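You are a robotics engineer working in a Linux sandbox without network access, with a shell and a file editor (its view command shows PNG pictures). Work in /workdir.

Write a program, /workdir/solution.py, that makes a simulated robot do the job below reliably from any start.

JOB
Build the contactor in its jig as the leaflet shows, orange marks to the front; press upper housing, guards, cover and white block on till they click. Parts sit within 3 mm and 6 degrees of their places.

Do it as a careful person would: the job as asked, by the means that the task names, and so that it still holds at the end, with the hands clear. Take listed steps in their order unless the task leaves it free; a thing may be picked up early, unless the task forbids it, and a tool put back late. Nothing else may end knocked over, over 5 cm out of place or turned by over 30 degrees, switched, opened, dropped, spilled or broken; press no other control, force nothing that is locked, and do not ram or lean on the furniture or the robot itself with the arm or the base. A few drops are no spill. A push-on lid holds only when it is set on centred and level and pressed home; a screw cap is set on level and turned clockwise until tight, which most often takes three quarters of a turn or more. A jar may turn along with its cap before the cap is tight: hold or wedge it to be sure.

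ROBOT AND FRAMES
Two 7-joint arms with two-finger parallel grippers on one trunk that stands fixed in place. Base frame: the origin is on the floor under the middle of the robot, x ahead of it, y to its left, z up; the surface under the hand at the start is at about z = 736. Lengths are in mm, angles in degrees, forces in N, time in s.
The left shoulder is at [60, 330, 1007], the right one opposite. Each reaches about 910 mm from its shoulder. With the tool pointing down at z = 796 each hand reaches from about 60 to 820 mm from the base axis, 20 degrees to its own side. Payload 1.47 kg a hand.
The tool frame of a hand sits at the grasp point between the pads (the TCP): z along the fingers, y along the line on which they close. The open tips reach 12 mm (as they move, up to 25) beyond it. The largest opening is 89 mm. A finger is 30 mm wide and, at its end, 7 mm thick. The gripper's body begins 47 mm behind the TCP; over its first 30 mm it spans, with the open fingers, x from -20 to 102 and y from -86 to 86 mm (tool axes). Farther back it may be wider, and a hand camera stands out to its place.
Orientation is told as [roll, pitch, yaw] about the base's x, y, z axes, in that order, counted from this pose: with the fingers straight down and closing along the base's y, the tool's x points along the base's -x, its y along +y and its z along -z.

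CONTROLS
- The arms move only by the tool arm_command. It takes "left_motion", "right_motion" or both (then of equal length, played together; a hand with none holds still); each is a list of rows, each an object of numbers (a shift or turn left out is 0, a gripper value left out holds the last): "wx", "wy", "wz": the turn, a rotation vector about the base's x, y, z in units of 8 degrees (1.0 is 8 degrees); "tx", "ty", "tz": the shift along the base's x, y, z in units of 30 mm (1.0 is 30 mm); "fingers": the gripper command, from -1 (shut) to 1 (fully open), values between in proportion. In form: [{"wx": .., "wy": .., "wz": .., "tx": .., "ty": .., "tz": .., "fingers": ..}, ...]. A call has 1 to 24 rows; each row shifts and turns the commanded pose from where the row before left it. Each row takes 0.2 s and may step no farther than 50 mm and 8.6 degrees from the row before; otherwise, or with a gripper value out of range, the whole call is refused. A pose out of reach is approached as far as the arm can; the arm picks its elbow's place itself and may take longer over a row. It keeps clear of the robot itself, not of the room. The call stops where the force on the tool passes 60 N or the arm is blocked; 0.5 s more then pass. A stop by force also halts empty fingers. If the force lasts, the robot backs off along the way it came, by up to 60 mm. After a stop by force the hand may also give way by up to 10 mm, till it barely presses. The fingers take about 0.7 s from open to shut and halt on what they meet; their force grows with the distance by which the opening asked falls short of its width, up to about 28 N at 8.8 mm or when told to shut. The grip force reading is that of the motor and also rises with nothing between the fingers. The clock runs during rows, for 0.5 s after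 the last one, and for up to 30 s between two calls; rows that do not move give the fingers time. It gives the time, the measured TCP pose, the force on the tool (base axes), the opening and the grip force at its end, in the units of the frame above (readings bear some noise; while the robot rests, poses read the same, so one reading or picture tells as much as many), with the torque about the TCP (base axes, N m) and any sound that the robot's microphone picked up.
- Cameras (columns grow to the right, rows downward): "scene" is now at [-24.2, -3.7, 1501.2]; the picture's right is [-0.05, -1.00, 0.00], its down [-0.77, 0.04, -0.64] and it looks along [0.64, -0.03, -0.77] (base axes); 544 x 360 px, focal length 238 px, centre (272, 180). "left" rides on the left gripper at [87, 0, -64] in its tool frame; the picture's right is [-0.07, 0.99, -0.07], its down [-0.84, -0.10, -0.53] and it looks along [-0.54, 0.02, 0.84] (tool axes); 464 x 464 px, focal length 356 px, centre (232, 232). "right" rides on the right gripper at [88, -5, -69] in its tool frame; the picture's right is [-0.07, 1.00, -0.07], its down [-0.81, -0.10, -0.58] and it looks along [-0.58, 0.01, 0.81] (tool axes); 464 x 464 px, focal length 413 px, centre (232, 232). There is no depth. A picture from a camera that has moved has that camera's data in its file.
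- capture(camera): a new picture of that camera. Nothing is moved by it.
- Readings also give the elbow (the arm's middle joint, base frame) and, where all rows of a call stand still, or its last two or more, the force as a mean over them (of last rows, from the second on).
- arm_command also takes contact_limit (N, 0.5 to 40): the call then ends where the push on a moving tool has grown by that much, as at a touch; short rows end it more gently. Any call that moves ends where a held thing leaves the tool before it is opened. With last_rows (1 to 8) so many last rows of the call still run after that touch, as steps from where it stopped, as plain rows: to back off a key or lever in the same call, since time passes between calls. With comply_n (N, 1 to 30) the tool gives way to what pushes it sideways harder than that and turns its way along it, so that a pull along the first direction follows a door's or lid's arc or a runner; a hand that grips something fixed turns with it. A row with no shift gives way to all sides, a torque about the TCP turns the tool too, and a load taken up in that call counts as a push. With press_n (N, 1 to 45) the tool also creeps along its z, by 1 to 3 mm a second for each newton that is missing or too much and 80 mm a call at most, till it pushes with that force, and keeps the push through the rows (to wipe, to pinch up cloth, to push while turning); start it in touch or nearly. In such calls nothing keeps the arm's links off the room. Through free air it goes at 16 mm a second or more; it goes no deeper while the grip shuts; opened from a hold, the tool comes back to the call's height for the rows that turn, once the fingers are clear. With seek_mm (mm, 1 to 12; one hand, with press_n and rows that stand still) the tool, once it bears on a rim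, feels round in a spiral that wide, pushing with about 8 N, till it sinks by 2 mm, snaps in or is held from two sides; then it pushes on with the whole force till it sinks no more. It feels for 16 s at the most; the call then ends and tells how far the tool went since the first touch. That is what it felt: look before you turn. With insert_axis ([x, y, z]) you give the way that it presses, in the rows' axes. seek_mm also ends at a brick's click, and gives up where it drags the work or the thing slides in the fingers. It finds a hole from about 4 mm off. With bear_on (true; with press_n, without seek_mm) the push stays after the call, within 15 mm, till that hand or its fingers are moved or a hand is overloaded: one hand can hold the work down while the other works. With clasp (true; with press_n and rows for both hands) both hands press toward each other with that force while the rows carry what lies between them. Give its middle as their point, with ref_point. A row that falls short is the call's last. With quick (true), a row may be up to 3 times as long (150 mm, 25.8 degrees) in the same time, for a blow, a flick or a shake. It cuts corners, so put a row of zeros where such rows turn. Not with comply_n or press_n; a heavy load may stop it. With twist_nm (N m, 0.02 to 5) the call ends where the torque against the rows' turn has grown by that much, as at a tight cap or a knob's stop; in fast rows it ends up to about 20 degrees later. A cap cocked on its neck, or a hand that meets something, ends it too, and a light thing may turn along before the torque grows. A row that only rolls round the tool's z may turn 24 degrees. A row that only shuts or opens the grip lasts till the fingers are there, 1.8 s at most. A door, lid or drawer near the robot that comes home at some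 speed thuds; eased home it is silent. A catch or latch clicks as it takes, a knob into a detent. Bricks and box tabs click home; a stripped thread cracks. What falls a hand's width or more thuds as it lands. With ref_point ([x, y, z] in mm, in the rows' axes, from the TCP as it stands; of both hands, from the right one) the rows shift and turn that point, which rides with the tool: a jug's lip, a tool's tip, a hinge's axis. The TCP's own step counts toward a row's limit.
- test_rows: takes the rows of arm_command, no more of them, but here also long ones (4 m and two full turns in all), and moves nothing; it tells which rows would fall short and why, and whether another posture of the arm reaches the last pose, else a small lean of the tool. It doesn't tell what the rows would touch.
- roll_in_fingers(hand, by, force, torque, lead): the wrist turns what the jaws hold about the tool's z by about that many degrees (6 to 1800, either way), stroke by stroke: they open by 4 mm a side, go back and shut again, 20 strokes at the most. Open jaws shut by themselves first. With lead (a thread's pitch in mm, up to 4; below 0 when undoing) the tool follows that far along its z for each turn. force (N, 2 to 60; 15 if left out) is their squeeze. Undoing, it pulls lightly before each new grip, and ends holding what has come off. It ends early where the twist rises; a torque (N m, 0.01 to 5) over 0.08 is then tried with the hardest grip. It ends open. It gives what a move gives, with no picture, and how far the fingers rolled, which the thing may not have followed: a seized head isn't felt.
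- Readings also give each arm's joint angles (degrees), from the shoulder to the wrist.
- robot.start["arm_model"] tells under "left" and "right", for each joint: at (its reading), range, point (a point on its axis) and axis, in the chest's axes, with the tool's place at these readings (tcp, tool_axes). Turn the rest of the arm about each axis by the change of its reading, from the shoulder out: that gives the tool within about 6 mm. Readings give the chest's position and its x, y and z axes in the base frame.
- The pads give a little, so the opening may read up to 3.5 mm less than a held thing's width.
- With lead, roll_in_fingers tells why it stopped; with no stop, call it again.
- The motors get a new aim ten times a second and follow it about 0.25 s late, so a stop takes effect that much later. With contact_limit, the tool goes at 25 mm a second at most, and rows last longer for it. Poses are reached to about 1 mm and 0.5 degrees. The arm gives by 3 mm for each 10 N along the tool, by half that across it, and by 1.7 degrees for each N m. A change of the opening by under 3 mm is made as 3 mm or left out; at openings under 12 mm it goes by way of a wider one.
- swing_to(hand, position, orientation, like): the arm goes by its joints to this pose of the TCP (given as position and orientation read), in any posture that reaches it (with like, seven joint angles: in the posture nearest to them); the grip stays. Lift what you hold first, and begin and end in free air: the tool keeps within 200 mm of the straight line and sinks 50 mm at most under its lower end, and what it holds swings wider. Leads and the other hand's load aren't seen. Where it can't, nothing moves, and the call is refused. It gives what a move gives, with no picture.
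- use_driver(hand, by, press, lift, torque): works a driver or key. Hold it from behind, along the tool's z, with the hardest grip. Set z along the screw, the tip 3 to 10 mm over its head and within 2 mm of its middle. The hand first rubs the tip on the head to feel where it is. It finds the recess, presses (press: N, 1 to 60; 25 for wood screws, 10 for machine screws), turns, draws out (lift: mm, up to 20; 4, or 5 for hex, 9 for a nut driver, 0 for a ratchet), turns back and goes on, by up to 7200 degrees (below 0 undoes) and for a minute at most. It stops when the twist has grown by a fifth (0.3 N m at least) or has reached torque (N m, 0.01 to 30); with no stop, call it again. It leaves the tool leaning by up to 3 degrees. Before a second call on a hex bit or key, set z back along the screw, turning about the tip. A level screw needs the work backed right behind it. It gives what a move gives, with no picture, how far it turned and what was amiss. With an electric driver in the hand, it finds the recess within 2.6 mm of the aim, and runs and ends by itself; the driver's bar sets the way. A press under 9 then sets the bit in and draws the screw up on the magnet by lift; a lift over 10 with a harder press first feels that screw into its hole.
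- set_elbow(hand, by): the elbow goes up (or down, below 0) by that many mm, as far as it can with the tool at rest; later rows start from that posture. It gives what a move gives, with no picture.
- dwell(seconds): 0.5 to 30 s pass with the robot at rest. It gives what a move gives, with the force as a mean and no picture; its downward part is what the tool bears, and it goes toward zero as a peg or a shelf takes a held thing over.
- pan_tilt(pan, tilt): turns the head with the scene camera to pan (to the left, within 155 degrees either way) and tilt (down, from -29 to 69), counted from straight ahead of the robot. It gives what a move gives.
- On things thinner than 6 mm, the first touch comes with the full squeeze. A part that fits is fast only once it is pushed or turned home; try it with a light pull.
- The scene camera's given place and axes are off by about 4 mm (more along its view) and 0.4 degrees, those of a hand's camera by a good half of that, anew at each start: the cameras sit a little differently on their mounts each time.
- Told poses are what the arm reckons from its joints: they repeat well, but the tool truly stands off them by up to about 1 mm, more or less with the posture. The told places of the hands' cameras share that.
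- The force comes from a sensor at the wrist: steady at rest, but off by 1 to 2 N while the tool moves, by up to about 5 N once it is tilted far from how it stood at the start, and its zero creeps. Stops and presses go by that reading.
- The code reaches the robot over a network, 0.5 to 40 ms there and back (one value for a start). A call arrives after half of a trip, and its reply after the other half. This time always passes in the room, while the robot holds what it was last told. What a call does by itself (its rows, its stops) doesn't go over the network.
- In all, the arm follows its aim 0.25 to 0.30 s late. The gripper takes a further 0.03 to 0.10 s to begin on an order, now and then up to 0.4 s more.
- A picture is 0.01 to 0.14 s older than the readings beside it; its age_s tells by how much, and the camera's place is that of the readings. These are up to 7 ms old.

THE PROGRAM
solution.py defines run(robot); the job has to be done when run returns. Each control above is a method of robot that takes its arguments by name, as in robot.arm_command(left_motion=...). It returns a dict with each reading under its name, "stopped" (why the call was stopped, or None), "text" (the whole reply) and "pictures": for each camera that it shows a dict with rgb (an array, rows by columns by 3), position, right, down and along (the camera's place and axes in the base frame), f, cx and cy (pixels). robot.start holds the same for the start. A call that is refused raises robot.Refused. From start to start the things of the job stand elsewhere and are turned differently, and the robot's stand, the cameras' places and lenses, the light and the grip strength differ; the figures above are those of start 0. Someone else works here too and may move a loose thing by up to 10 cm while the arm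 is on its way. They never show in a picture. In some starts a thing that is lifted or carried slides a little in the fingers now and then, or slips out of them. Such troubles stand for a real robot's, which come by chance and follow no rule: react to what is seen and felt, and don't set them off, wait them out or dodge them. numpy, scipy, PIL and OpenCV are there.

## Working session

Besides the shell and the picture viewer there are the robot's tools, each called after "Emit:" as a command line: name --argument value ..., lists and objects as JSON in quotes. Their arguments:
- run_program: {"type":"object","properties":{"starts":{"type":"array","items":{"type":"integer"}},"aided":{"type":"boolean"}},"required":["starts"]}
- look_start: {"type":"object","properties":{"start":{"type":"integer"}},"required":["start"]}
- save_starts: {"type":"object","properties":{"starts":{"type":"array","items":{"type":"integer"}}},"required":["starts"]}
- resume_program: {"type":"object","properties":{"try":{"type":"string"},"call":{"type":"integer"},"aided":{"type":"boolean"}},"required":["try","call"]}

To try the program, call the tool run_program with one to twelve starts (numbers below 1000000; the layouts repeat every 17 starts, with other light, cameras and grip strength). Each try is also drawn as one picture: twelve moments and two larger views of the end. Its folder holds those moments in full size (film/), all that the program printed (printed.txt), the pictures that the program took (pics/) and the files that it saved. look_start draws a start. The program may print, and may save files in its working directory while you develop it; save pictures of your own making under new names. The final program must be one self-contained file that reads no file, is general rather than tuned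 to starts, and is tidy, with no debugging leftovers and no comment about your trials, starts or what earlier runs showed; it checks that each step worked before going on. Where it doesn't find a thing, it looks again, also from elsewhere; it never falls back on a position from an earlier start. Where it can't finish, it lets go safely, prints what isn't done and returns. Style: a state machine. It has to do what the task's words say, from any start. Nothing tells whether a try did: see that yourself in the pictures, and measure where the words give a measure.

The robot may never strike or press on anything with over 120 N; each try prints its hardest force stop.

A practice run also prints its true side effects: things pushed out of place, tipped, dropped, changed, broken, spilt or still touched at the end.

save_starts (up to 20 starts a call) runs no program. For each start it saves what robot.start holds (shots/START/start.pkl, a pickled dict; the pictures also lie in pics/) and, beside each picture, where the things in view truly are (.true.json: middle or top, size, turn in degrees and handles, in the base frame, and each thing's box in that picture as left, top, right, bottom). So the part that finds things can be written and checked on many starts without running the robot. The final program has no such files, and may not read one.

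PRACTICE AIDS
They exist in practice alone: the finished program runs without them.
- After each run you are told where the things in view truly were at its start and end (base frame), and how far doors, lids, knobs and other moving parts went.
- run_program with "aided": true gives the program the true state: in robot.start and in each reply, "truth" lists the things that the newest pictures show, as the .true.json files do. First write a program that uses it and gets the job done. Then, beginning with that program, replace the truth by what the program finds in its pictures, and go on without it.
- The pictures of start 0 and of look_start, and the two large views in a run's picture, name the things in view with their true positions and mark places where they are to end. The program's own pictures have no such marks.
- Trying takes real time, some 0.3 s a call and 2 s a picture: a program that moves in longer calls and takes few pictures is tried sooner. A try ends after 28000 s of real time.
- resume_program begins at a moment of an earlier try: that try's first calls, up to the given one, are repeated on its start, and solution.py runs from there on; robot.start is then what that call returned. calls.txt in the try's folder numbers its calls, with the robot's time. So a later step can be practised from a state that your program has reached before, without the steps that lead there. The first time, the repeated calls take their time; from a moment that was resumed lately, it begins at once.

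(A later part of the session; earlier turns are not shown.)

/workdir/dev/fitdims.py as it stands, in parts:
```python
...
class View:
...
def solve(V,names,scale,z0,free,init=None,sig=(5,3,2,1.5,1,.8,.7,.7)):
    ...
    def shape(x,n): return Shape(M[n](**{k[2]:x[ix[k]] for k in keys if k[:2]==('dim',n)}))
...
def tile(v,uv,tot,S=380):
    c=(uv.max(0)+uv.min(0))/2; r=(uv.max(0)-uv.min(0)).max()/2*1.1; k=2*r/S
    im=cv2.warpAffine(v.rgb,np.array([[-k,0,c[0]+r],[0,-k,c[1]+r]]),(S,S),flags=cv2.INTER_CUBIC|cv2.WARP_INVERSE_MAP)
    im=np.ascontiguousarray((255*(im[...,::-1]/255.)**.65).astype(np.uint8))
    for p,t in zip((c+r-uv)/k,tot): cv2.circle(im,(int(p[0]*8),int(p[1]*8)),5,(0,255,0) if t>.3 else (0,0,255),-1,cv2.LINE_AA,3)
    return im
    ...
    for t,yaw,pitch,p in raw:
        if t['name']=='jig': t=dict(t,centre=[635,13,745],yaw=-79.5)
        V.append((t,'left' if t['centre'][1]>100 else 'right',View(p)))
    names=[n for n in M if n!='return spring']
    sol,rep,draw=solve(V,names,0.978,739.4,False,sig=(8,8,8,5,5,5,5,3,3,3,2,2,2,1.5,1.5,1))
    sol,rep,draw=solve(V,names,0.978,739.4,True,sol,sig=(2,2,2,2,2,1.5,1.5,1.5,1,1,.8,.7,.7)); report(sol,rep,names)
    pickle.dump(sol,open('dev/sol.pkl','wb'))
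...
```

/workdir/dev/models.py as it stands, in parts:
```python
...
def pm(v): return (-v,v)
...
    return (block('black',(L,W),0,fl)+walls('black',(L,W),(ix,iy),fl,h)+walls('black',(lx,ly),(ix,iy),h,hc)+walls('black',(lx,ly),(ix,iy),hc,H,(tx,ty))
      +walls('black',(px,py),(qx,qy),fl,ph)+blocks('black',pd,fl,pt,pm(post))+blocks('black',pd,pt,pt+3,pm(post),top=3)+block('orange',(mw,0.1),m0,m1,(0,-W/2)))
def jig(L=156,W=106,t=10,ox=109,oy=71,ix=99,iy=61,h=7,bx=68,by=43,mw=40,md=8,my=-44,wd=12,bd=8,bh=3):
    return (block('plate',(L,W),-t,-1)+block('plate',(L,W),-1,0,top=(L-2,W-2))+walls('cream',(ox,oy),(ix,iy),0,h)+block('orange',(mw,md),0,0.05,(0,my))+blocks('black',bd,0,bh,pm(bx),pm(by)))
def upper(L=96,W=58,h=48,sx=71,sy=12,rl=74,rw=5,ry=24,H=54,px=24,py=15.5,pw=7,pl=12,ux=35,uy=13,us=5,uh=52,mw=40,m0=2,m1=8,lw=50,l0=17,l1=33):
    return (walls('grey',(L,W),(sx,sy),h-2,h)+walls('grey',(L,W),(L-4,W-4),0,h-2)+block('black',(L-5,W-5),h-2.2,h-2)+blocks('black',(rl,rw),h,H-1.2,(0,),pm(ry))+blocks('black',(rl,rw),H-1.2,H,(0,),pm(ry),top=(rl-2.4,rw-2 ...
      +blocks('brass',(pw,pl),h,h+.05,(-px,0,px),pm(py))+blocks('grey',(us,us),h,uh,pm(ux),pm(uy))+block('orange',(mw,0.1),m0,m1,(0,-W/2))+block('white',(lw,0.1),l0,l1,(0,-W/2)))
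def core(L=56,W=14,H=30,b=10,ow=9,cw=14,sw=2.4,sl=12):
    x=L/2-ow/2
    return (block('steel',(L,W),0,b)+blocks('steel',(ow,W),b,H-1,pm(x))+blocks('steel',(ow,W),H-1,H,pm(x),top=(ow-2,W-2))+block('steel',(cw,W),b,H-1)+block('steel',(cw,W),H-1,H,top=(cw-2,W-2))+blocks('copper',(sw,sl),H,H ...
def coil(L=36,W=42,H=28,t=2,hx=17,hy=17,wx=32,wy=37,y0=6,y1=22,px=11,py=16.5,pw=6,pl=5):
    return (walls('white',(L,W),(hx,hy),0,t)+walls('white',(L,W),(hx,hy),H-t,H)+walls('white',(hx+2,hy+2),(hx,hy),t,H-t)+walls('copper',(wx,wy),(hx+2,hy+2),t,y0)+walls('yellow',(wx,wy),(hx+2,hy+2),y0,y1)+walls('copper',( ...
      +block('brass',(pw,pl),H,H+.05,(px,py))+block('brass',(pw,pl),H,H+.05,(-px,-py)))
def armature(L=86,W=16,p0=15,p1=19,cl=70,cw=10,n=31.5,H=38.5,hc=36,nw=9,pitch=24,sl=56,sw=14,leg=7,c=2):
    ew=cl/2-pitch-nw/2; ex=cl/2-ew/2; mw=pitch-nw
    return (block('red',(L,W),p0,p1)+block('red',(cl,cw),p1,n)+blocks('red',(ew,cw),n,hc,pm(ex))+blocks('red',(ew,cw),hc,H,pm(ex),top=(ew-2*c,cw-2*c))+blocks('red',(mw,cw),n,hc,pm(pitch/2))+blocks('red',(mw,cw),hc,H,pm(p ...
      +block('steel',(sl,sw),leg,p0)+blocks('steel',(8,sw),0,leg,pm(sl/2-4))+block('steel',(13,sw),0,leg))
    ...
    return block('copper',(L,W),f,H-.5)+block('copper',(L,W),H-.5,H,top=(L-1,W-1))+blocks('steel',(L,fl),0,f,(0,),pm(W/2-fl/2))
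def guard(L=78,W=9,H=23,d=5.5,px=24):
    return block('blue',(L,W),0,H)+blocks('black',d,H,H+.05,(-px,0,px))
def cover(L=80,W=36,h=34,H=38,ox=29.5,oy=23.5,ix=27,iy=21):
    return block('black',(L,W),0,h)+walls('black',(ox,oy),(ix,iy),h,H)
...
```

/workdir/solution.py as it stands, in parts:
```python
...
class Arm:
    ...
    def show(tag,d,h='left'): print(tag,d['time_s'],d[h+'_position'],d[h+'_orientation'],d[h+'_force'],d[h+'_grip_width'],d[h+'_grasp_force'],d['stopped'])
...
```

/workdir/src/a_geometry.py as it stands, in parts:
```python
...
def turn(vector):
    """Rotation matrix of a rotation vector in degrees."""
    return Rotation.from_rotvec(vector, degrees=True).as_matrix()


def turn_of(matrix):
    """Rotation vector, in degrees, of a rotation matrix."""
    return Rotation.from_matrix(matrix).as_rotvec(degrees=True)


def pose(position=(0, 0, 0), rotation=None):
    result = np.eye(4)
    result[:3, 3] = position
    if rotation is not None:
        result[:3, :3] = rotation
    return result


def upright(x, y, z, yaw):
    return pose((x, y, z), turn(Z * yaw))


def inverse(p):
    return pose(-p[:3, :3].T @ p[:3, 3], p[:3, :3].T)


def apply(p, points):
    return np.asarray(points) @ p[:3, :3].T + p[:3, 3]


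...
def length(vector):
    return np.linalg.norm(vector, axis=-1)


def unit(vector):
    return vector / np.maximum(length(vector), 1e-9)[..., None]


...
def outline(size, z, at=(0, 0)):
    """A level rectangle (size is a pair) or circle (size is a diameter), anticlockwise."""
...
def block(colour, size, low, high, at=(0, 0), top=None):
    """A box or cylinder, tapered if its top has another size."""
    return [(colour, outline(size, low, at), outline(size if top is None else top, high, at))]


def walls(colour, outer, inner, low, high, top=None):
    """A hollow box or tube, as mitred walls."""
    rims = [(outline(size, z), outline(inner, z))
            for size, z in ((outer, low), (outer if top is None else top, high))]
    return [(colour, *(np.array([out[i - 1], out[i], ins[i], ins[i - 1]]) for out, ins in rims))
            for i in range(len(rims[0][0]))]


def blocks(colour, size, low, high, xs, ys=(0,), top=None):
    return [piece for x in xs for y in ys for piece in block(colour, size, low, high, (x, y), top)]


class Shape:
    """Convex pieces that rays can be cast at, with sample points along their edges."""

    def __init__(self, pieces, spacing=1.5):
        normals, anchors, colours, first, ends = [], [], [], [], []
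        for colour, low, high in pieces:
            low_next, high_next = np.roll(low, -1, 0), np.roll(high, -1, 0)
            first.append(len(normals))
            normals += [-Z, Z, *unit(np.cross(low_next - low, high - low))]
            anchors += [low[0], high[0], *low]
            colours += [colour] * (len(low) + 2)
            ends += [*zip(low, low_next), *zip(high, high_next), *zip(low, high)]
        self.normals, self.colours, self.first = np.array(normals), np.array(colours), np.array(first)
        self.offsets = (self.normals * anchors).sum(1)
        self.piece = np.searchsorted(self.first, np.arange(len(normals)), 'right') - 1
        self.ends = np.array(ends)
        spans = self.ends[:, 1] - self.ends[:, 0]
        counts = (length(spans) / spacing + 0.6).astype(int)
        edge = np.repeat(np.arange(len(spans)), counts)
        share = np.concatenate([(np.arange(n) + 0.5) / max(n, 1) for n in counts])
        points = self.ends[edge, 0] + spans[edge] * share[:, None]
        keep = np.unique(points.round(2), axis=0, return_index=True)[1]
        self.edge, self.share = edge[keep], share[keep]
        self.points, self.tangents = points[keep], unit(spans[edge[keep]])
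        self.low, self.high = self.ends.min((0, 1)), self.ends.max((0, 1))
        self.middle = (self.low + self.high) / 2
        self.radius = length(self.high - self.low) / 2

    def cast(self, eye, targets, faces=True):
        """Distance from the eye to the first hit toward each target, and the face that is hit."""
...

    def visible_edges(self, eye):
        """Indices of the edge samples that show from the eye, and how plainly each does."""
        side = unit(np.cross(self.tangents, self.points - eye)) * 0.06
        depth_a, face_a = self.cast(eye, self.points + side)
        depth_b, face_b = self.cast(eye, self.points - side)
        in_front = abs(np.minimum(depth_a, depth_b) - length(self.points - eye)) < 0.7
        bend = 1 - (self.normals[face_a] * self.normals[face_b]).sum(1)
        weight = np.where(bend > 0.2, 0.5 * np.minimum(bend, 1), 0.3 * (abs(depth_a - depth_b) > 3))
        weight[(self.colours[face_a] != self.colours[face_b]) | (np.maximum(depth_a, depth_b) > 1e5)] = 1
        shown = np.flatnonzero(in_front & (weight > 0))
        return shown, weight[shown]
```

View /workdir/view/fit.png

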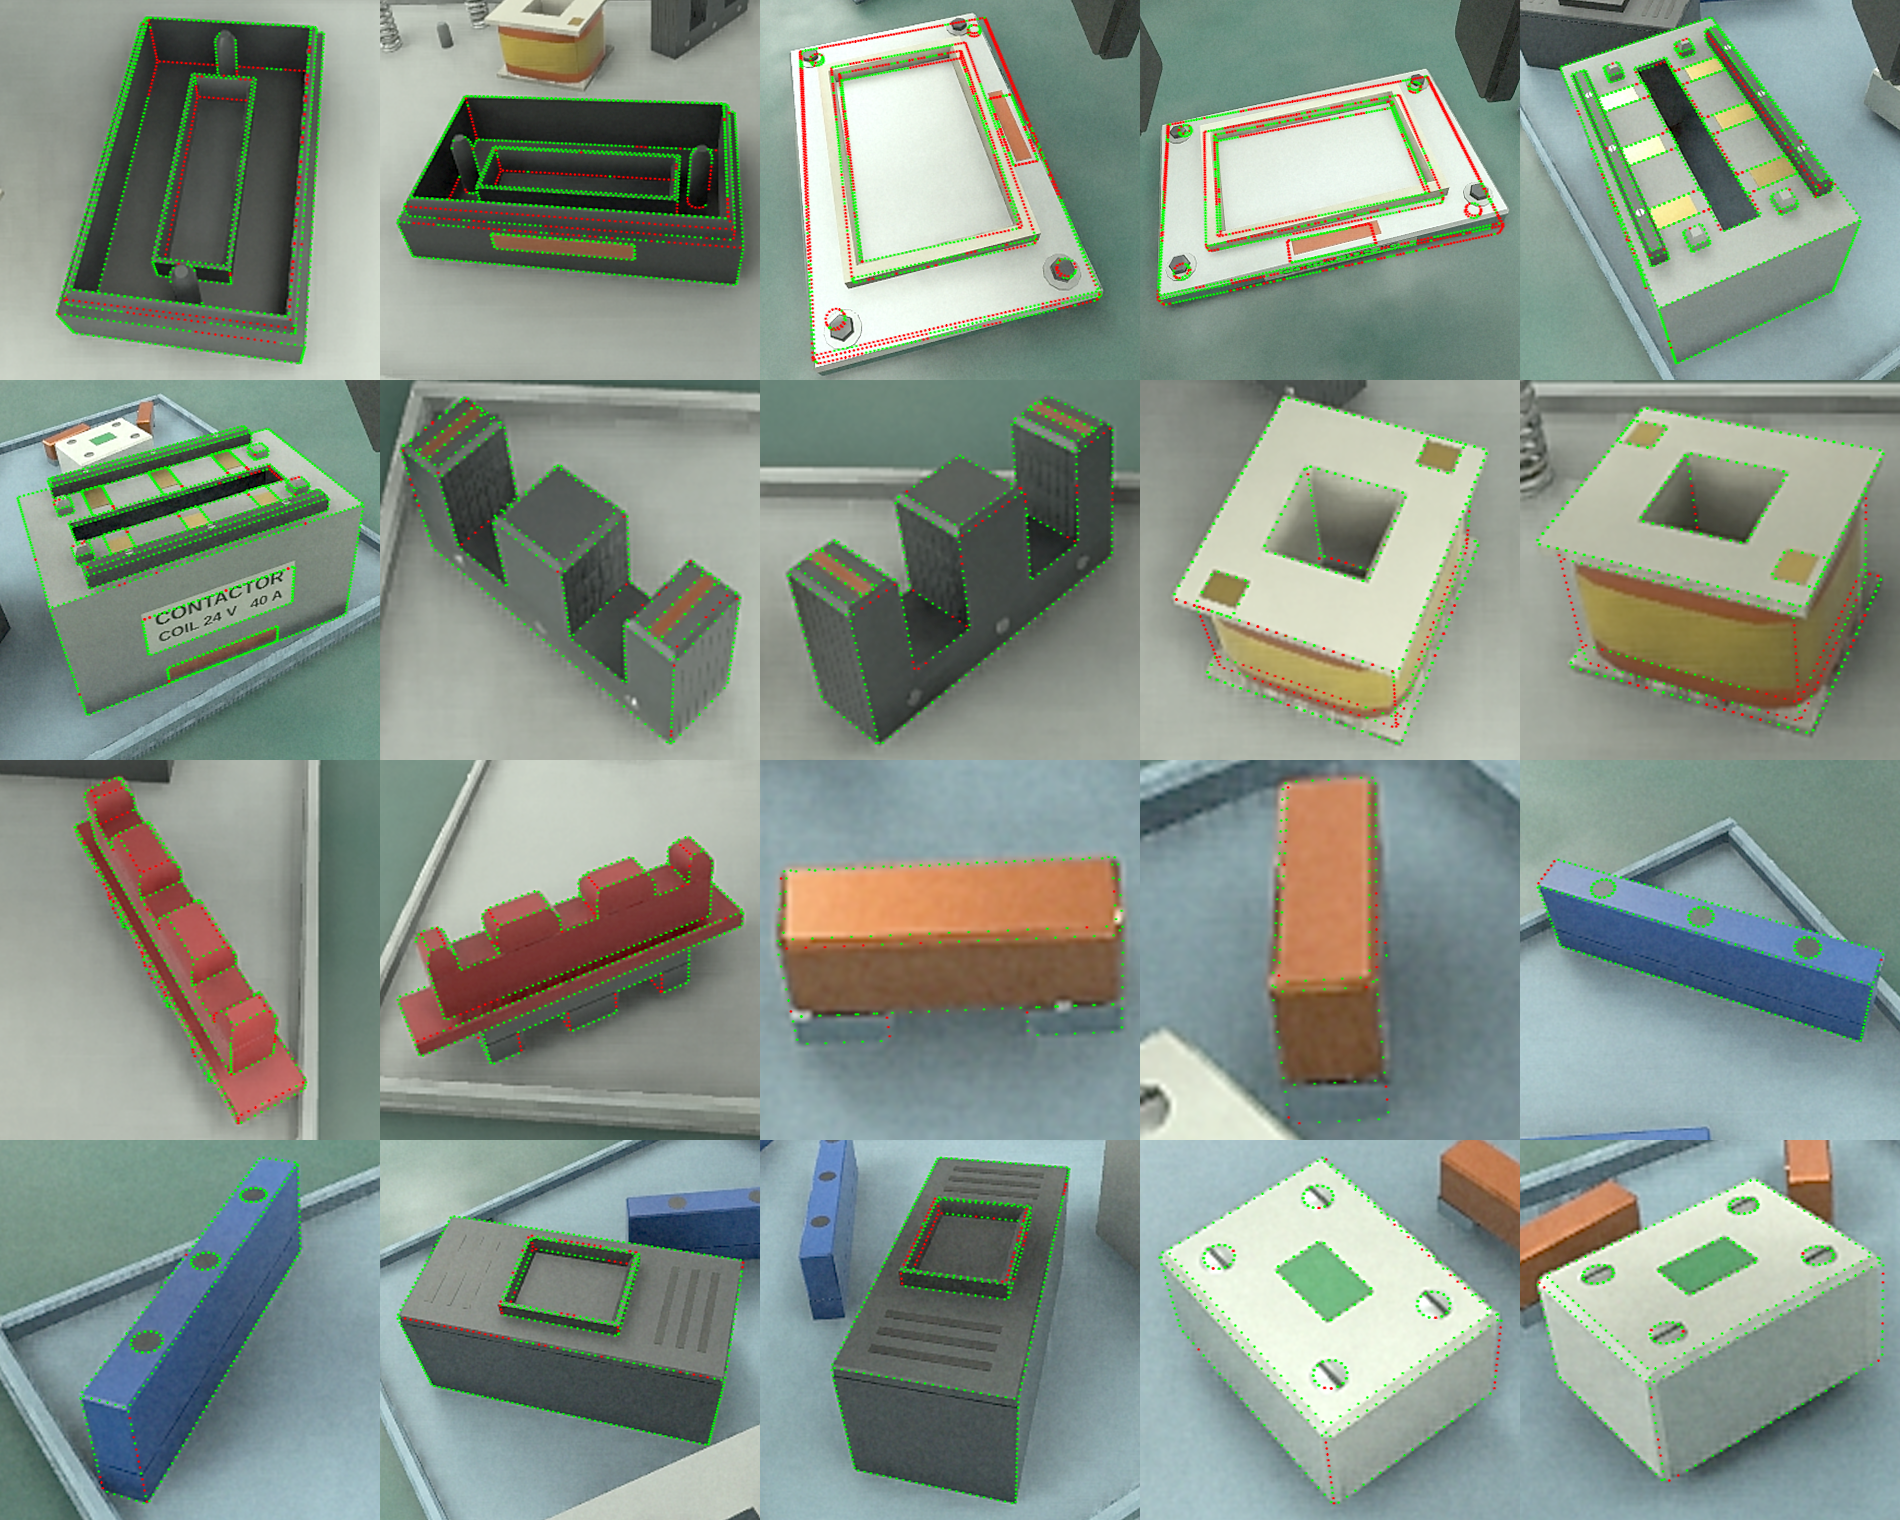

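```bash
cd /workdir && python3 - <<'E'
import re
s=open('dev/models.py').read()
s=s.replace("def lower(L=96,W=58,h=19,H=25,lx=91,ly=53,hc=23,tx=88,ty=50,ix=86,iy=48,fl=3,px=61,py=19,qx=58,qy=16,ph=11,post=36.5,pd=6,pt=20,mw=40,m0=8,m1=15):","def lower(L=96,W=58,h=17,H=23,lx=91,ly=53,hc=21,ix=87,iy=49,fl=3,px=62,py=20,qx=59.5,qy=17.5,ph=13,post=37,pd=6,pt=22,mw=40,m0=8,m1=14.5):\n    tx,ty=ix+.01,iy+.01")
s=s.replace("def jig(L=150,W=104,t=10,ox=108,oy=70,ix=98,iy=60,h=6,bx=65,by=42,mw=40,md=8,my=-43,wd=12,bd=8,bh=4)","def jig(L=156,W=106,t=10,ox=109,oy=71,ix=99,iy=61,h=7,bx=68,by=43,mw=40,md=8,my=-44,wd=12,bd=8,bh=3)")
s=s.replace("h=49,sx=71,sy=11,rl=74,rw=5,ry=23,H=54,px=23,py=13,pw=7,pl=12","h=48,sx=71,sy=12,rl=74,rw=5,ry=24,H=54,px=24,py=15.5,pw=7,pl=12").replace("m0=3,m1=8,lw=50,l0=15","m0=2,m1=8,lw=50,l0=17")
s=s.replace("b=8,ow=8","b=10,ow=9").replace("t=1.5,hx=16,hy=16","t=2,hx=17,hy=17").replace("px=12,py=17,pw=6,pl=5","px=11,py=16.5,pw=6,pl=5")
s=s.replace("p0=15,p1=19,cl=70,cw=9,n=32,H=38.5,hc=36,nw=9,pitch=23","p0=15,p1=19,cl=70,cw=10,n=31.5,H=38.5,hc=36,nw=9,pitch=24").replace("d=5,px=23","d=5.5,px=24").replace("ox=28,oy=24,ix=25,iy=21","ox=29.5,oy=23.5,ix=27,iy=21")
open('dev/models.py','w').write(s)
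s=open('dev/fitdims.py').read()
s=s.replace("centre=[628,13,745],yaw=-84","centre=[635,13,745],yaw=-79.5").replace("sig=(12,12,8,8,5,5,3,3,2,2)","sig=(8,8,8,5,5,5,5,3,3,3,2,2,2,1.5,1.5,1)").replace("sig=(3,3,2.5,2,2,1.5,1.5,1,1,.8,.7,.7)","sig=(2,2,2,2,2,1.5,1.5,1.5,1,1,.8,.7,.7)")
s=s[:s.index("    T=[]\n")]+"""    ii=[i for i in draw if V[i][0]['name']=='jig']
    cv2.imwrite('view/fit.png',np.hstack([tile(V[i][2],*draw[i][:2],S=600) for i in (ii[1],ii[-2],ii[-4])]))
"""
open('dev/fitdims.py','w').write(s)
E
OMP_NUM_THREADS=1 python3 dev/fitdims.py
```

```text
left [-0.28, 0.27, 3.32, -0.07, 0.16, 0.03]
right [-0.04, -1.47, 0.87, -0.17, -0.04, 0.11]
lower housing 0.72 x=659.3 y=318.2 z=740.2 yaw=77.4 L=95.9 W=58.0 h=16.0 H=22.2 lx=91.1 ly=53.2 hc=20.0 ix=87.2 iy=49.4 fl=2.7 px=61.8 py=19.9 qx=59.9 qy=17.8 ph=12.5 post=37.0 pd=6.2 pt=21.2 mw=40.3 m0=7.4 m1=14.0
jig 0.7 x=637.7 y=12.8 z=745.4 yaw=-80.8 L=158.0 W=102.4 t=9.5 ox=110.6 oy=72.8 ix=100.3 iy=62.4 h=7.0 bx=68.3 by=41.7 mw=40.0 md=7.1 my=-43.8 wd=12.0 bd=9.2 bh=1.6
upper housing 0.81 x=666.8 y=-188.5 z=739.4 yaw=109.0 L=95.7 W=57.8 h=48.1 sx=70.6 sy=11.2 rl=73.7 rw=5.0 ry=24.1 H=53.9 px=23.9 py=15.5 pw=7.2 pl=12.3 ux=34.9 uy=13.0 us=5.3 uh=51.0 mw=40.0 m0=0.2 m1=7.8 lw=49.9 l0=16.8 l1=32.6
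laminated core 0.83 x=558.6 y=378.1 z=739.7 yaw=132.1 L=56.0 W=14.0 H=29.4 b=9.4 ow=9.1 cw=14.1 sw=2.2 sl=12.5
contactor coil 0.74 x=573.9 y=311.9 z=739.3 yaw=-26.1 L=35.7 W=41.7 H=27.8 t=0.0 hx=17.2 hy=17.1 wx=31.0 wy=34.7 y0=4.3 y1=22.8 px=11.0 py=17.0 pw=6.1 pl=5.1
armature 0.72 x=674.9 y=202.9 z=739.8 yaw=-67.7 L=85.5 W=15.4 p0=13.4 p1=18.5 cl=69.6 cw=9.7 n=31.0 H=37.8 hc=35.1 nw=9.1 pitch=23.9 sl=55.5 sw=13.5 leg=7.4 c=1.4
contact bridge 0.79 x=522.6 y=-204.6 z=739.3 yaw=86.2 L=7.7 W=26.8 H=13.9 f=4.0 fl=7.7
terminal guard 0.82 x=604.4 y=-370.2 z=739.0 yaw=153.0 L=77.3 W=8.6 H=23.2 d=5.5 px=23.9
arc cover 0.74 x=700.0 y=-284.7 z=739.3 yaw=160.5 L=79.7 W=35.8 h=33.5 H=37.6 ox=29.0 oy=23.1 ix=27.5 iy=21.6
auxiliary block 0.82 x=572.3 y=-223.2 z=740.1 yaw=123.2 L=39.6 W=29.6 b=4.2 H=23.2 gx=12.1 gy=8.1 sx=13.0 sy=8.9 d=4.9
```

View /workdir/view/fit.png

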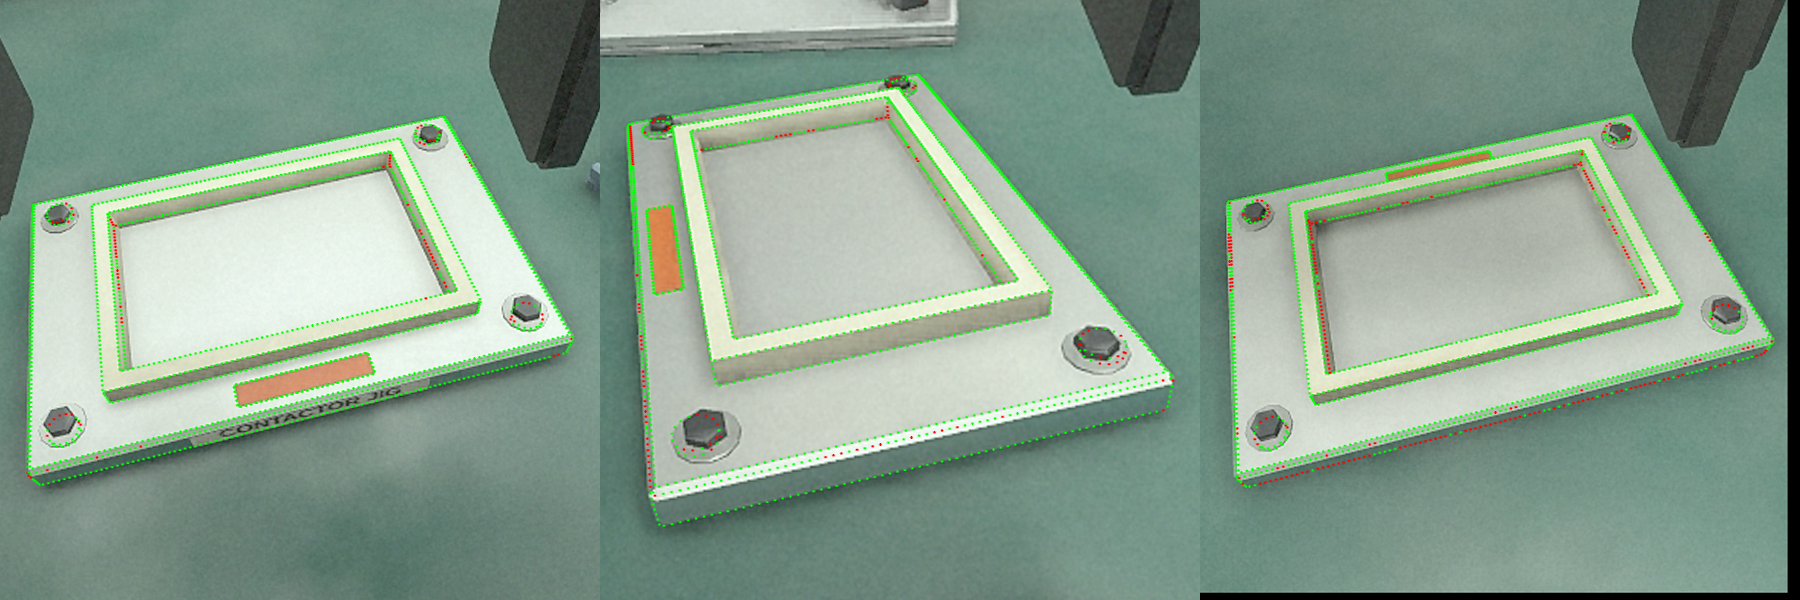

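```bash
cd /workdir && python3 - <<'E'
s=open('src/a_geometry.py').read()
s=s.replace('''def walls(colour, outer, inner, low, high, top=None):
    """A hollow box or tube, as mitred walls."""
    rims = [(outline(size, z), outline(inner, z))
            for size, z in ((outer, low), (outer if top is None else top, high))]
''','''def walls(colour, outer, inner, low, high, top=None, mouth=None):
    """A hollow box or tube as mitred walls; top and mouth are its outer and inner size above."""
    rims = [(outline(outer, low), outline(inner, low)), (outline(top or outer, high), outline(mouth or inner, high))]
''')
s=s.replace("outline(size if top is None else top, high, at)","outline(top or size, high, at)")
s=s[:s.index("    def visible_edges")]+'''    def visible_edges(self, eye, among=None):
        """Indices of the edge samples that show from the eye, and how plainly each does."""
        among = np.arange(len(self.points)) if among is None else among
        points = self.points[among]
        side = unit(np.cross(self.tangents[among], points - eye)) * 0.06
        depth_a, face_a = self.cast(eye, points + side)
        depth_b, face_b = self.cast(eye, points - side)
        in_front = abs(np.minimum(depth_a, depth_b) - length(points - eye)) < 0.7
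        bend = 1 - (self.normals[face_a] * self.normals[face_b]).sum(1)
        weight = np.where(bend > 0.2, 0.5 * np.minimum(bend, 1), 0.3 * (abs(depth_a - depth_b) > 3))
        weight[(self.colours[face_a] != self.colours[face_b]) | (np.maximum(depth_a, depth_b) > 1e5)] = 1
        shown = in_front & (weight > 0)
        return among[shown], weight[shown]

    def visible_faces(self, eye, count):
        """A grid of sight lines over the shape: where each lands, and the colour there ('' beside it)."""
        along = unit(self.middle - eye)
        across = unit(np.cross(along, (0.3, 0.8, 0.1)))
        grid = np.linspace(-1.1, 1.1, count) * self.radius
        targets = (self.middle + grid[:, None, None] * across + grid[:, None] * np.cross(along, across)).reshape(-1, 3)
        targets = targets[length(targets - self.middle) < 1.15 * self.radius]
        depth, face = self.cast(eye, targets)
        hit = depth < 1e5
        targets[hit] = eye + unit(targets[hit] - eye) * depth[hit, None]
        return targets, np.where(hit, self.colours[face], '')
'''
s=s.replace("""            ends += [*zip(low, low_next), *zip(high, high_next), *zip(low, high)]
""","""            if colour not in rounded:
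                ends += [*zip(low, low_next), *zip(high, high_next), *zip(low, high)]
""").replace("def __init__(self, pieces, spacing=1.5):","def __init__(self, pieces, spacing=1.5, rounded=()):").replace('''with sample points along their edges."""''','''with sample points along their edges.

    Pieces of a colour listed as rounded have no sharp edges to look for.
    """''')
open('src/a_geometry.py','w').write(s)
E
cat > src/b_parts.py <<'E'


# ---------------------------------------------------------------- the things of the job
# Nominal sizes in mm. Origin under the middle, x along the contactor, its front toward -y.

def both(value):
    return -value, value


POLES = (-24, 0, 24)
POST_X = 37
RAIL_Y = 24
PLATE = 10

JIG = Shape(
    block('plate', (158.6, 103), -PLATE, -1) + block('plate', (158.6, 103), -1, 0, top=(156.6, 101))
    + walls('white', (110.6, 72.7), (98, 60), 0, 7, mouth=(100.3, 62.3))
    + block('orange', (40, 7.1), 0, 0.05, (0, -43.8)) + blocks('steel', 8, 0, 4, both(68.3), both(41.7)),
    spacing=3, rounded=['steel'])
LOWER = Shape(
    block('black', (96, 58), 0, 3) + walls('black', (96, 58), (87.2, 49.3), 3, 16.8)
    + walls('black', (91.1, 53.1), (87.2, 49.3), 16.8, 20.8)
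    + walls('black', (91.1, 53.1), (87.2, 49.3), 20.8, 22.9, top=(87.21, 49.31))
    + walls('black', (61.8, 19.9), (57.5, 15.5), 3, 13.2, mouth=(59.9, 17.8))
    + blocks('black', 6.2, 3, 22, both(POST_X)) + blocks('black', 6.2, 22, 25, both(POST_X), top=3)
    + block('orange', (40, 0.1), 8, 14.7, (0, -29)), spacing=2.5)
CORE = Shape(
    block('steel', (56, 14), 0, 10) + block('steel', (14, 14), 10, 29) + block('steel', (14, 14), 29, 30, top=(12, 12))
    + blocks('steel', (9, 14), 10, 29, both(23.5)) + blocks('steel', (9, 14), 29, 30, both(23.5), top=(7, 12))
    + blocks('copper', (2.2, 12), 30, 30.05, both(23.5)))
COIL = Shape(
    walls('white', (35.8, 41.8), (17.1, 17.1), 26.2, 28) + walls('white', (35.8, 41.8), (17.1, 17.1), 0, 1.8)
    + walls('white', (19, 19), (17.1, 17.1), 1.8, 26.2) + walls('yellow', (31, 36), (19, 19), 1.8, 26.2)
    + block('brass', (6, 5), 28, 28.05, (11, 17)) + block('brass', (6, 5), 28, 28.05, (-11, -17)), rounded=['yellow'])
SPRING = Shape(walls('wire', 10.8, 8, 0, 47.6), spacing=1)
ARMATURE = Shape(
    block('red', (85.6, 15.6), 14.5, 19) + block('red', (69.6, 9.7), 19, 31.5)
    + blocks('red', (6.3, 9.7), 31.5, 35.6, both(31.65)) + blocks('red', (6.3, 9.7), 35.6, 38.3, both(31.65), top=(3.5, 6.9))
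    + blocks('red', (14.9, 9.7), 31.5, 35.6, both(12)) + blocks('red', (14.9, 9.7), 35.6, 38.3, both(12), top=(12.1, 6.9))
    + block('steel', (55.6, 13.6), 7.8, 14.5) + blocks('steel', (9, 13.6), 0, 7.8, both(23.3))
    + block('steel', (13.6, 13.6), 0, 7.8))
UPPER = Shape(
    walls('grey', (96, 58), (70.8, 11.2), 46, 48.2) + walls('grey', (96, 58), (92, 54), 0, 46)
    + block('black', (91, 53), 45.8, 46) + blocks('black', (74, 5), 48.2, 52.8, [0], both(RAIL_Y))
    + blocks('black', (74, 5), 52.8, 54, [0], both(RAIL_Y), top=(71.6, 2.6))
    + blocks('brass', (7.2, 12.3), 48.2, 48.25, POLES, both(15.5)) + blocks('grey', (5.3, 5.3), 48.2, 51.1, both(35), both(13))
    + block('orange', (40, 0.1), 1.5, 7.8, (0, -29)) + block('label', (50, 0.1), 16.8, 32.7, (0, -29)), spacing=2.5)
BRIDGE = Shape(
    block('copper', (7.8, 26.9), 4, 13.4) + block('copper', (7.8, 26.9), 13.4, 13.9, top=(6.8, 25.9))
    + blocks('silver', (7.8, 7.7), 0, 4, [0], both(9.6)), spacing=1)
GUARD = Shape(block('blue', (77.7, 8.7), 0, 23) + blocks('black', 5.5, 23, 23.05, POLES), spacing=1.2)
COVER = Shape(block('black', (80, 36), 0, 33.7) + walls('black', (29.2, 23.2), (25.5, 19.5), 33.7, 37.8, mouth=(27.5, 21.6)))
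AUXILIARY = Shape(
    block('white', (39.8, 29.8), 4.8, 23) + block('white', (39.8, 29.8), 23, 24, top=(37.8, 27.8))
    + block('white', (24, 18), 0, 4.8) + block('green', (12.1, 8.1), 24, 24.05)
    + blocks('silver', 4.9, 24, 24.05, both(13), both(9)))

PAD_WIDTH, PAD_THICKNESS = 30, 7
FINGER = Shape(
    block('pad', (PAD_WIDTH, 6.2), 0, 38, (0, 3.1)) + block('pad', (17, 6), 7.5, 38, (0, 9.2))
    + block('link', (22, 16), 38, 75, (0, 11)) + block('link', (14, 8), 40, 62, (0, 20), top=(14, 40)),
    rounded=['link'])
E
cat > src/c_vision.py <<'E'


# ---------------------------------------------------------------- seeing

class Body:
    """A shape at a pose: in the base frame, or in the tool's frame if it rides with the hand."""

    def __init__(self, shape, where, scale=1.0, riding=False):
        self.shape, self.pose, self.scale, self.riding = shape, where, scale, riding

    def copy(self, where=None):
        return Body(self.shape, self.pose if where is None else where, self.scale, self.riding)

    def point(self, nominal):
        return apply(self.pose, np.asarray(nominal) * self.scale)

    @property
    def middle(self):
        return self.point(self.shape.middle)

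    @property
    def corners(self):
        return self.point(self.shape.ends.reshape(-1, 3))


class View:
    """A picture and the camera that took it."""

    def __init__(self, picture, arm=None):
        axes = np.column_stack([picture['right'], picture['down'], picture['along']])
        self.told = pose(picture['position'], Rotation.from_matrix(axes).as_matrix())
        self.focal = picture['f']
        self.centre = np.array([picture['cx'], picture['cy']]) - 0.5
        self.rgb = picture['rgb']
        self.smooth = cv2.GaussianBlur(self.rgb.astype(np.float32), (0, 0), 0.7)
        self.arm = arm
        self.tool = self.told @ inverse(arm.mount) if arm else None
        self.fingers = arm.fingers() if arm else []
        self.slack = np.zeros(3)

    @property
    def camera(self):
        return pose(self.slack) @ self.told @ self.arm.lens if self.arm else self.told

    def frame_of(self, body):
        """The body's pose in the camera's frame."""
        return inverse(self.arm.mount @ self.arm.lens if body.riding else self.camera) @ body.pose

    def pixels(self, points):
        """Where points of the camera's frame show."""
        return points[..., :2] / np.maximum(points[..., 2:], 1) * self.focal + self.centre

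    def shows(self, points, hiding, but=None):
        """Which points of the camera's frame lie in the picture with nothing in front of them."""
        shown = (abs(self.pixels(points) - self.centre) < self.centre - 4).all(1)
        rays = unit(points)
        for body in [*hiding, *self.fingers]:
            frame = self.frame_of(body)
            middle = apply(frame, body.shape.middle * body.scale)
            near = np.flatnonzero(shown & (length(np.cross(rays, middle)) < body.shape.radius))
            if body is not but and len(near):
                back = inverse(frame)
                depth = body.shape.cast(back[:3, 3] / body.scale, apply(back, points[near]) / body.scale, faces=False)
                shown[near] = depth * body.scale > length(points[near]) - 1
        return shown

    def edges_of(self, body, hiding):
        frame = self.frame_of(body)
        index, weight = body.shape.visible_edges(inverse(frame)[:3, 3] / body.scale)
        shown = self.shows(apply(frame, body.shape.points[index] * body.scale), hiding, body)
        return index[shown], weight[shown]

    def faces_of(self, body, hiding, count=36):
        """Pixels that show the body, and the colour that each should have."""
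        frame = self.frame_of(body)
        points, colours = body.shape.visible_faces(inverse(frame)[:3, 3] / body.scale, count)
        points = apply(frame, points * body.scale)
        shown = (colours != '') & self.shows(points, hiding, body)
        return self.pixels(points[shown]).round().astype(int), colours[shown]

    def nearest_edges(self, pixels, normals, blur):
        """How far along each normal the picture has an edge, and how surely."""
        steps = np.arange(-1, 1.001, 0.5 / np.ceil(2.5 * blur + 1)) * np.ceil(2.5 * blur + 1)
        profile = 0
        for aside in (-1.5, 0, 1.5):
            line = (pixels + aside * normals[:, ::-1] * (-1, 1))[:, None] + steps[:, None] * normals[:, None]
            profile += cv2.remap(self.smooth, line.astype(np.float32), None, cv2.INTER_CUBIC,
                                 borderMode=cv2.BORDER_REPLICATE) / 3
        slope = np.sqrt(((profile[:, 2:] - profile[:, :-2]) ** 2).mean(2))
        before, here, after = slope[:, :-2], slope[:, 1:-1], slope[:, 2:]
        peak = (here > before) & (here >= after)
        offsets = steps[2:-2] + peak * 0.25 * (before - after) / np.minimum(before - 2 * here + after, -1e-6)
        pull = peak * here ** 2 / (here ** 2 + 16) * np.exp(-0.5 * (offsets / blur) ** 2)
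        return (pull * offsets).sum(1) / (pull.sum(1) + 1e-9), pull.sum(1)


def moved_by(step):
    return pose(step[:3], turn(step[3:]))


def fit(views, loose, hiding=(), blur=4.0, calibrate=False, scale_play=0.0):
    """Moves bodies until their edges lie on those of the pictures.

    loose lists (body, frame, play): the body may shift along and turn about the frame's axes by about
    play (mm, degrees). With calibrate, the hand camera's seat is refined too, with the fingers as a gauge.
    Returns for each body the share of its edges that the pictures bear out.
    """
    bodies = [body for body, _, _ in loose]
    hiding = [*bodies, *(body for body in hiding if body not in bodies)]
    first_slack = 6 * len(loose)
    play = np.concatenate([*(play for _, _, play in loose), [0.25 * (len(views) > 1)] * 3 * len(views),
                           np.multiply((2.5, 2.5, 3.5, 0.4, 0.4, 0.4), calibrate), [scale_play]])
    stiffness = 1 / np.maximum(play, 1e-6) ** 2
    state = np.zeros(len(play))
    poses, scales, lens = [body.pose for body in bodies], [body.scale for body in bodies], views[0].arm.lens
    blurs = [*np.geomspace(blur, 0.8, 4 + int(4 * np.log(blur / 0.8))), 0.8, 0.8]
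    for count, blur in enumerate(blurs):
        if count in (0, len(blurs) // 2):
            sights = [(i, body, *view.edges_of(body, hiding)) for i, view in enumerate(views)
                      for body in bodies + view.fingers * calibrate]
        matrix, vector = np.diag(stiffness), -stiffness * state
        found, wanted = np.zeros(len(bodies)), np.full(len(bodies), 5.0)
        for i, body, index, weight in sights:
            if not len(index):
                continue
            view, frame = views[i], views[i].frame_of(body)
            points = apply(frame, body.shape.points[index] * body.scale)
            pixels = view.pixels(points)
            normals = unit(view.pixels(points + 0.1 * body.shape.tangents[index] @ frame[:3, :3].T) - pixels)
            normals = normals[:, ::-1] * (-1, 1)
            offset, sureness = view.nearest_edges(pixels, normals, blur)
            gain = np.column_stack([normals * view.focal, -(normals * (pixels - view.centre)).sum(1)]) / points[:, 2:]
            rows = np.zeros((len(index), len(state)))
            rows[:, -7:-1] = -np.hstack([gain, np.radians(np.cross(points, gain))])
            if not body.riding:
                rows[:, first_slack + 3 * i:first_slack + 3 * i + 3] = -gain @ view.camera[:3, :3].T
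            if body in bodies:
                k = bodies.index(body)
                pivot = frame @ inverse(body.pose) @ loose[k][1]
                lever = points - apply(pivot, state[6 * k:6 * k + 3])
                rows[:, 6 * k:6 * k + 3] = gain @ pivot[:3, :3]
                rows[:, 6 * k + 3:6 * k + 6] = np.radians(np.cross(lever, gain)) @ pivot[:3, :3]
                rows[:, -1] = (gain * (points - frame[:3, 3])).sum(1) / body.scale
                found[k] += weight @ np.minimum(sureness, 1)
                wanted[k] += weight.sum()
            trust = weight * sureness / (sureness + 0.3) / (8 * blur ** 2)
            matrix += rows.T @ (rows * trust[:, None])
            vector += rows.T @ (trust * offset)
        state += np.linalg.solve(matrix, vector)
        for k, (body, frame, _) in enumerate(loose):
            body.pose = frame @ moved_by(state[6 * k:6 * k + 6]) @ inverse(frame) @ poses[k]
            body.scale = scales[k] + state[-1]
        for i, view in enumerate(views):
            view.slack = state[first_slack + 3 * i:first_slack + 3 * i + 3].copy()
        if calibrate:
            views[0].arm.lens = lens @ moved_by(state[-7:-1])
    for view in views:
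        view.slack = np.zeros(3)
    return found / wanted
E
cat > src/d_arm.py <<'E'


# ---------------------------------------------------------------- moving

DOWNWARD = np.diag([-1.0, 1.0, -1.0])
WIDEST = 88.8


def tip_reach(opening):
    """How far the fingertips reach beyond the TCP; they swing on links of 55 mm."""
    return np.sqrt(55 ** 2 - (opening / 2 - 9) ** 2) - 29.6


def heading_and_lean(tool):
    """Splits a tool pose into a turn about the vertical and a lean (a rotation vector in the turned frame)."""
    rotation = tool[:3, :3] @ DOWNWARD
    heading = np.degrees(np.arctan2(rotation[1, 0] - rotation[0, 1], rotation[0, 0] + rotation[1, 1]))
    return heading, turn_of(turn(-heading * Z) @ rotation)


def row_between(start, goal):
    step = [*(goal[:3, 3] - start[:3, 3]) / 30, *turn_of(goal[:3, :3] @ start[:3, :3].T) / 8]
    return dict(zip(('tx', 'ty', 'tz', 'wx', 'wy', 'wz'), map(float, step)))


class Arm:
    """One arm with its gripper and camera. aim is the commanded pose, from which rows count."""

    def __init__(self, robot, hand):
        self.robot, self.hand, self.reply = robot, hand, robot.start
        self.side = 1 if hand == 'left' else -1
        self.shoulder = np.array([60, 330 * self.side, 1007.0])
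        self.aim = self.tool
        picture = robot.start['pictures'].get(hand) or robot.capture(camera=hand)['pictures'][hand]
        self.mount = inverse(self.tool) @ View(picture).told
        self.lens = np.eye(4)

    def read(self, name):
        return np.array(self.reply[f'{self.hand}_{name}'])

    @property
    def tool(self):
        rotation = Rotation.from_euler('xyz', self.read('orientation'), degrees=True).as_matrix()
        return pose(self.read('position'), rotation @ DOWNWARD)

    @property
    def opening(self):
        return float(self.read('grip_width'))

    def fingers(self):
        tip = pose((0, self.opening / 2, tip_reach(self.opening)), DOWNWARD)
        return [Body(FINGER, upright(0, 0, 0, yaw) @ tip, riding=True) for yaw in (0, 180)]

    def look(self):
        return View(self.robot.capture(camera=self.hand)['pictures'][self.hand], self)

    def bearing(self, point):
        return np.degrees(np.arctan2(*(point - self.shoulder)[1::-1]))

    def winding(self, tool):
        """How far the wrist is wound from its stop, where the camera would look straight outward."""
        return self.side * (heading_and_lean(tool)[0] - self.bearing(tool[:3, 3])) % 360

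    def path(self, goals, step=45.0, angle=8.0):
        """Poses from the aim through the goals, never winding the wrist across its stop."""
        poses = [self.aim]
        for goal in goals:
            ends = [np.array([*p[:3, 3], *heading_and_lean(p)[1], self.bearing(p[:3, 3]) + self.side * self.winding(p)])
                    for p in (poses[-1], goal)]
            change = ends[1] - ends[0]
            count = int(max(length(change[:3]) / step, length(change[3:]) / angle)) + 1
            for values in np.linspace(*ends, count + 1)[1:]:
                poses.append(pose(values[:3], turn(Z * values[6]) @ turn(values[3:6]) @ DOWNWARD))
        return poses

    def command(self, rows, **options):
        self.reply = self.robot.arm_command(**{self.hand + '_motion': rows}, **options)
        return self.reply['stopped']

    def move(self, *goals, opening=None, step=45.0, rest=1, **options):
        """Moves through the goals. Returns why the robot stopped early, or None."""
        poses = self.path(goals, step)
        poses += poses[-1:] * rest
        grip = {} if opening is None else {'fingers': float(np.clip(2 * opening / WIDEST - 1, -1, 1))}
        rows = [row_between(start, goal) | grip for start, goal in zip(poses, poses[1:])]
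        stopped = None
        while rows and not stopped:
            stopped, rows = self.command(rows[:24], **options), rows[24:]
        self.aim = self.tool if stopped or not self.is_at(poses[-1]) else poses[-1]
        return stopped

    def is_at(self, goal):
        miss = inverse(goal) @ self.tool
        return length(miss[:3, 3]) < 3 and length(turn_of(miss[:3, :3])) < 1.5

    def viewpoint(self, target, distance, winding, lean=0.0):
        """The tool pose from which the camera looks at the target, the fingers leaning outward."""
        outward = self.bearing(target)
        rotation = turn(Z * outward) @ turn(-Y * lean) @ turn(Z * self.side * winding) @ DOWNWARD
        return pose(target - rotation @ apply(self.mount, Z * distance), rotation)
E
cat > dev/ex4.py <<'E'

import pickle
def run(robot):
    arms=[Arm(robot,h) for h in('left','right')]
    rec={'truth':{},'views':[],'mount':{a.hand:a.mount for a in arms}}
    def note(d):
        for t in d.get('truth',[]): rec['truth'][t['name'],tuple(t['centre'])]=dict(t,t=arms[0].reply['time_s'])
    def snap(a,tag):
        d=robot.capture(camera=a.hand); note(d)
        rec['views'].append((tag,a.hand,a.opening,d['pictures'][a.hand],d['truth']))
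        print(tag,a.hand,a.reply['time_s'],a.read('position'),a.read('joint angles'),round(a.winding(a.tool)))
    note(robot.start)
    for a in arms: a.move(pose((330,a.side*520,1020),turn(Z*a.side*90)@DOWNWARD))
    robot.pan_tilt(pan=0,tilt=50)
    d=robot.capture(camera='scene'); note(d); rec['scene']=d['pictures']['scene']
    v=View(rec['scene'])
    xs,ys=np.meshgrid(np.arange(450,760,2.),np.arange(-250,250,2.),indexing='ij')
    px=v.pixels(apply(inverse(v.camera),np.stack([xs,ys,xs*0+751],-1))).astype(np.float32)
    g=np.log(cv2.remap(v.smooth,px,None,cv2.INTER_LINEAR)[...,0]+10)
    sc=cv2.blur(g,(70,44))-cv2.blur(g,(90,70))
    i=np.unravel_index(sc.argmax(),sc.shape); jig=np.array([xs[i],ys[i],751]); rec['jig']=jig; print(jig)
    for a in arms:
        for dist,w,lean,op in ((330,30,0,88),(215,40,22,60),(260,120,0,60),(210,130,18,30),(220,290,10,88)):
            g=a.viewpoint(jig,dist,w,lean); a.move(g,opening=op,rest=2); snap(a,'jig')
            if not a.is_at(g): print('SHORT')
        P=np.array([t['centre'] for t in rec['truth'].values() if 'tray' not in t['name'] and 'leaf' not in t['name'] and (t['centre'][1]-jig[1])*a.side>0])
        c=(P.max(0)+P.min(0))/2
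        for dist,w,lean in ((340,270,0),(340,90,0),(330,20,0)):
            g=a.viewpoint(c,dist,w,lean); a.move(g,opening=88,rest=2); snap(a,'tray')
            if not a.is_at(g): print('SHORT')
        a.move(pose((330,a.side*520,1020),turn(Z*a.side*90)@DOWNWARD))
    pickle.dump(rec,open('survey.pkl','wb'))
    print('\n'*40+' '*2000)
E
cat src/[a-d]_*.py dev/ex4.py > solution.py; python3 -c "
import solution as s
for n in 'JIG LOWER CORE COIL SPRING ARMATURE UPPER BRIDGE GUARD COVER AUXILIARY FINGER'.split(): x=getattr(s,n); print(n,len(x.points),len(x.normals),end='; ')"
```

```text
JIG 1096 114; LOWER 1950 180; CORE 716 54; COIL 1080 108; SPRING 1728 96; ARMATURE 1330 84; UPPER 2080 150; BRIDGE 394 24; GUARD 460 60; COVER 706 30; AUXILIARY 632 96; FINGER 336 24; 
```

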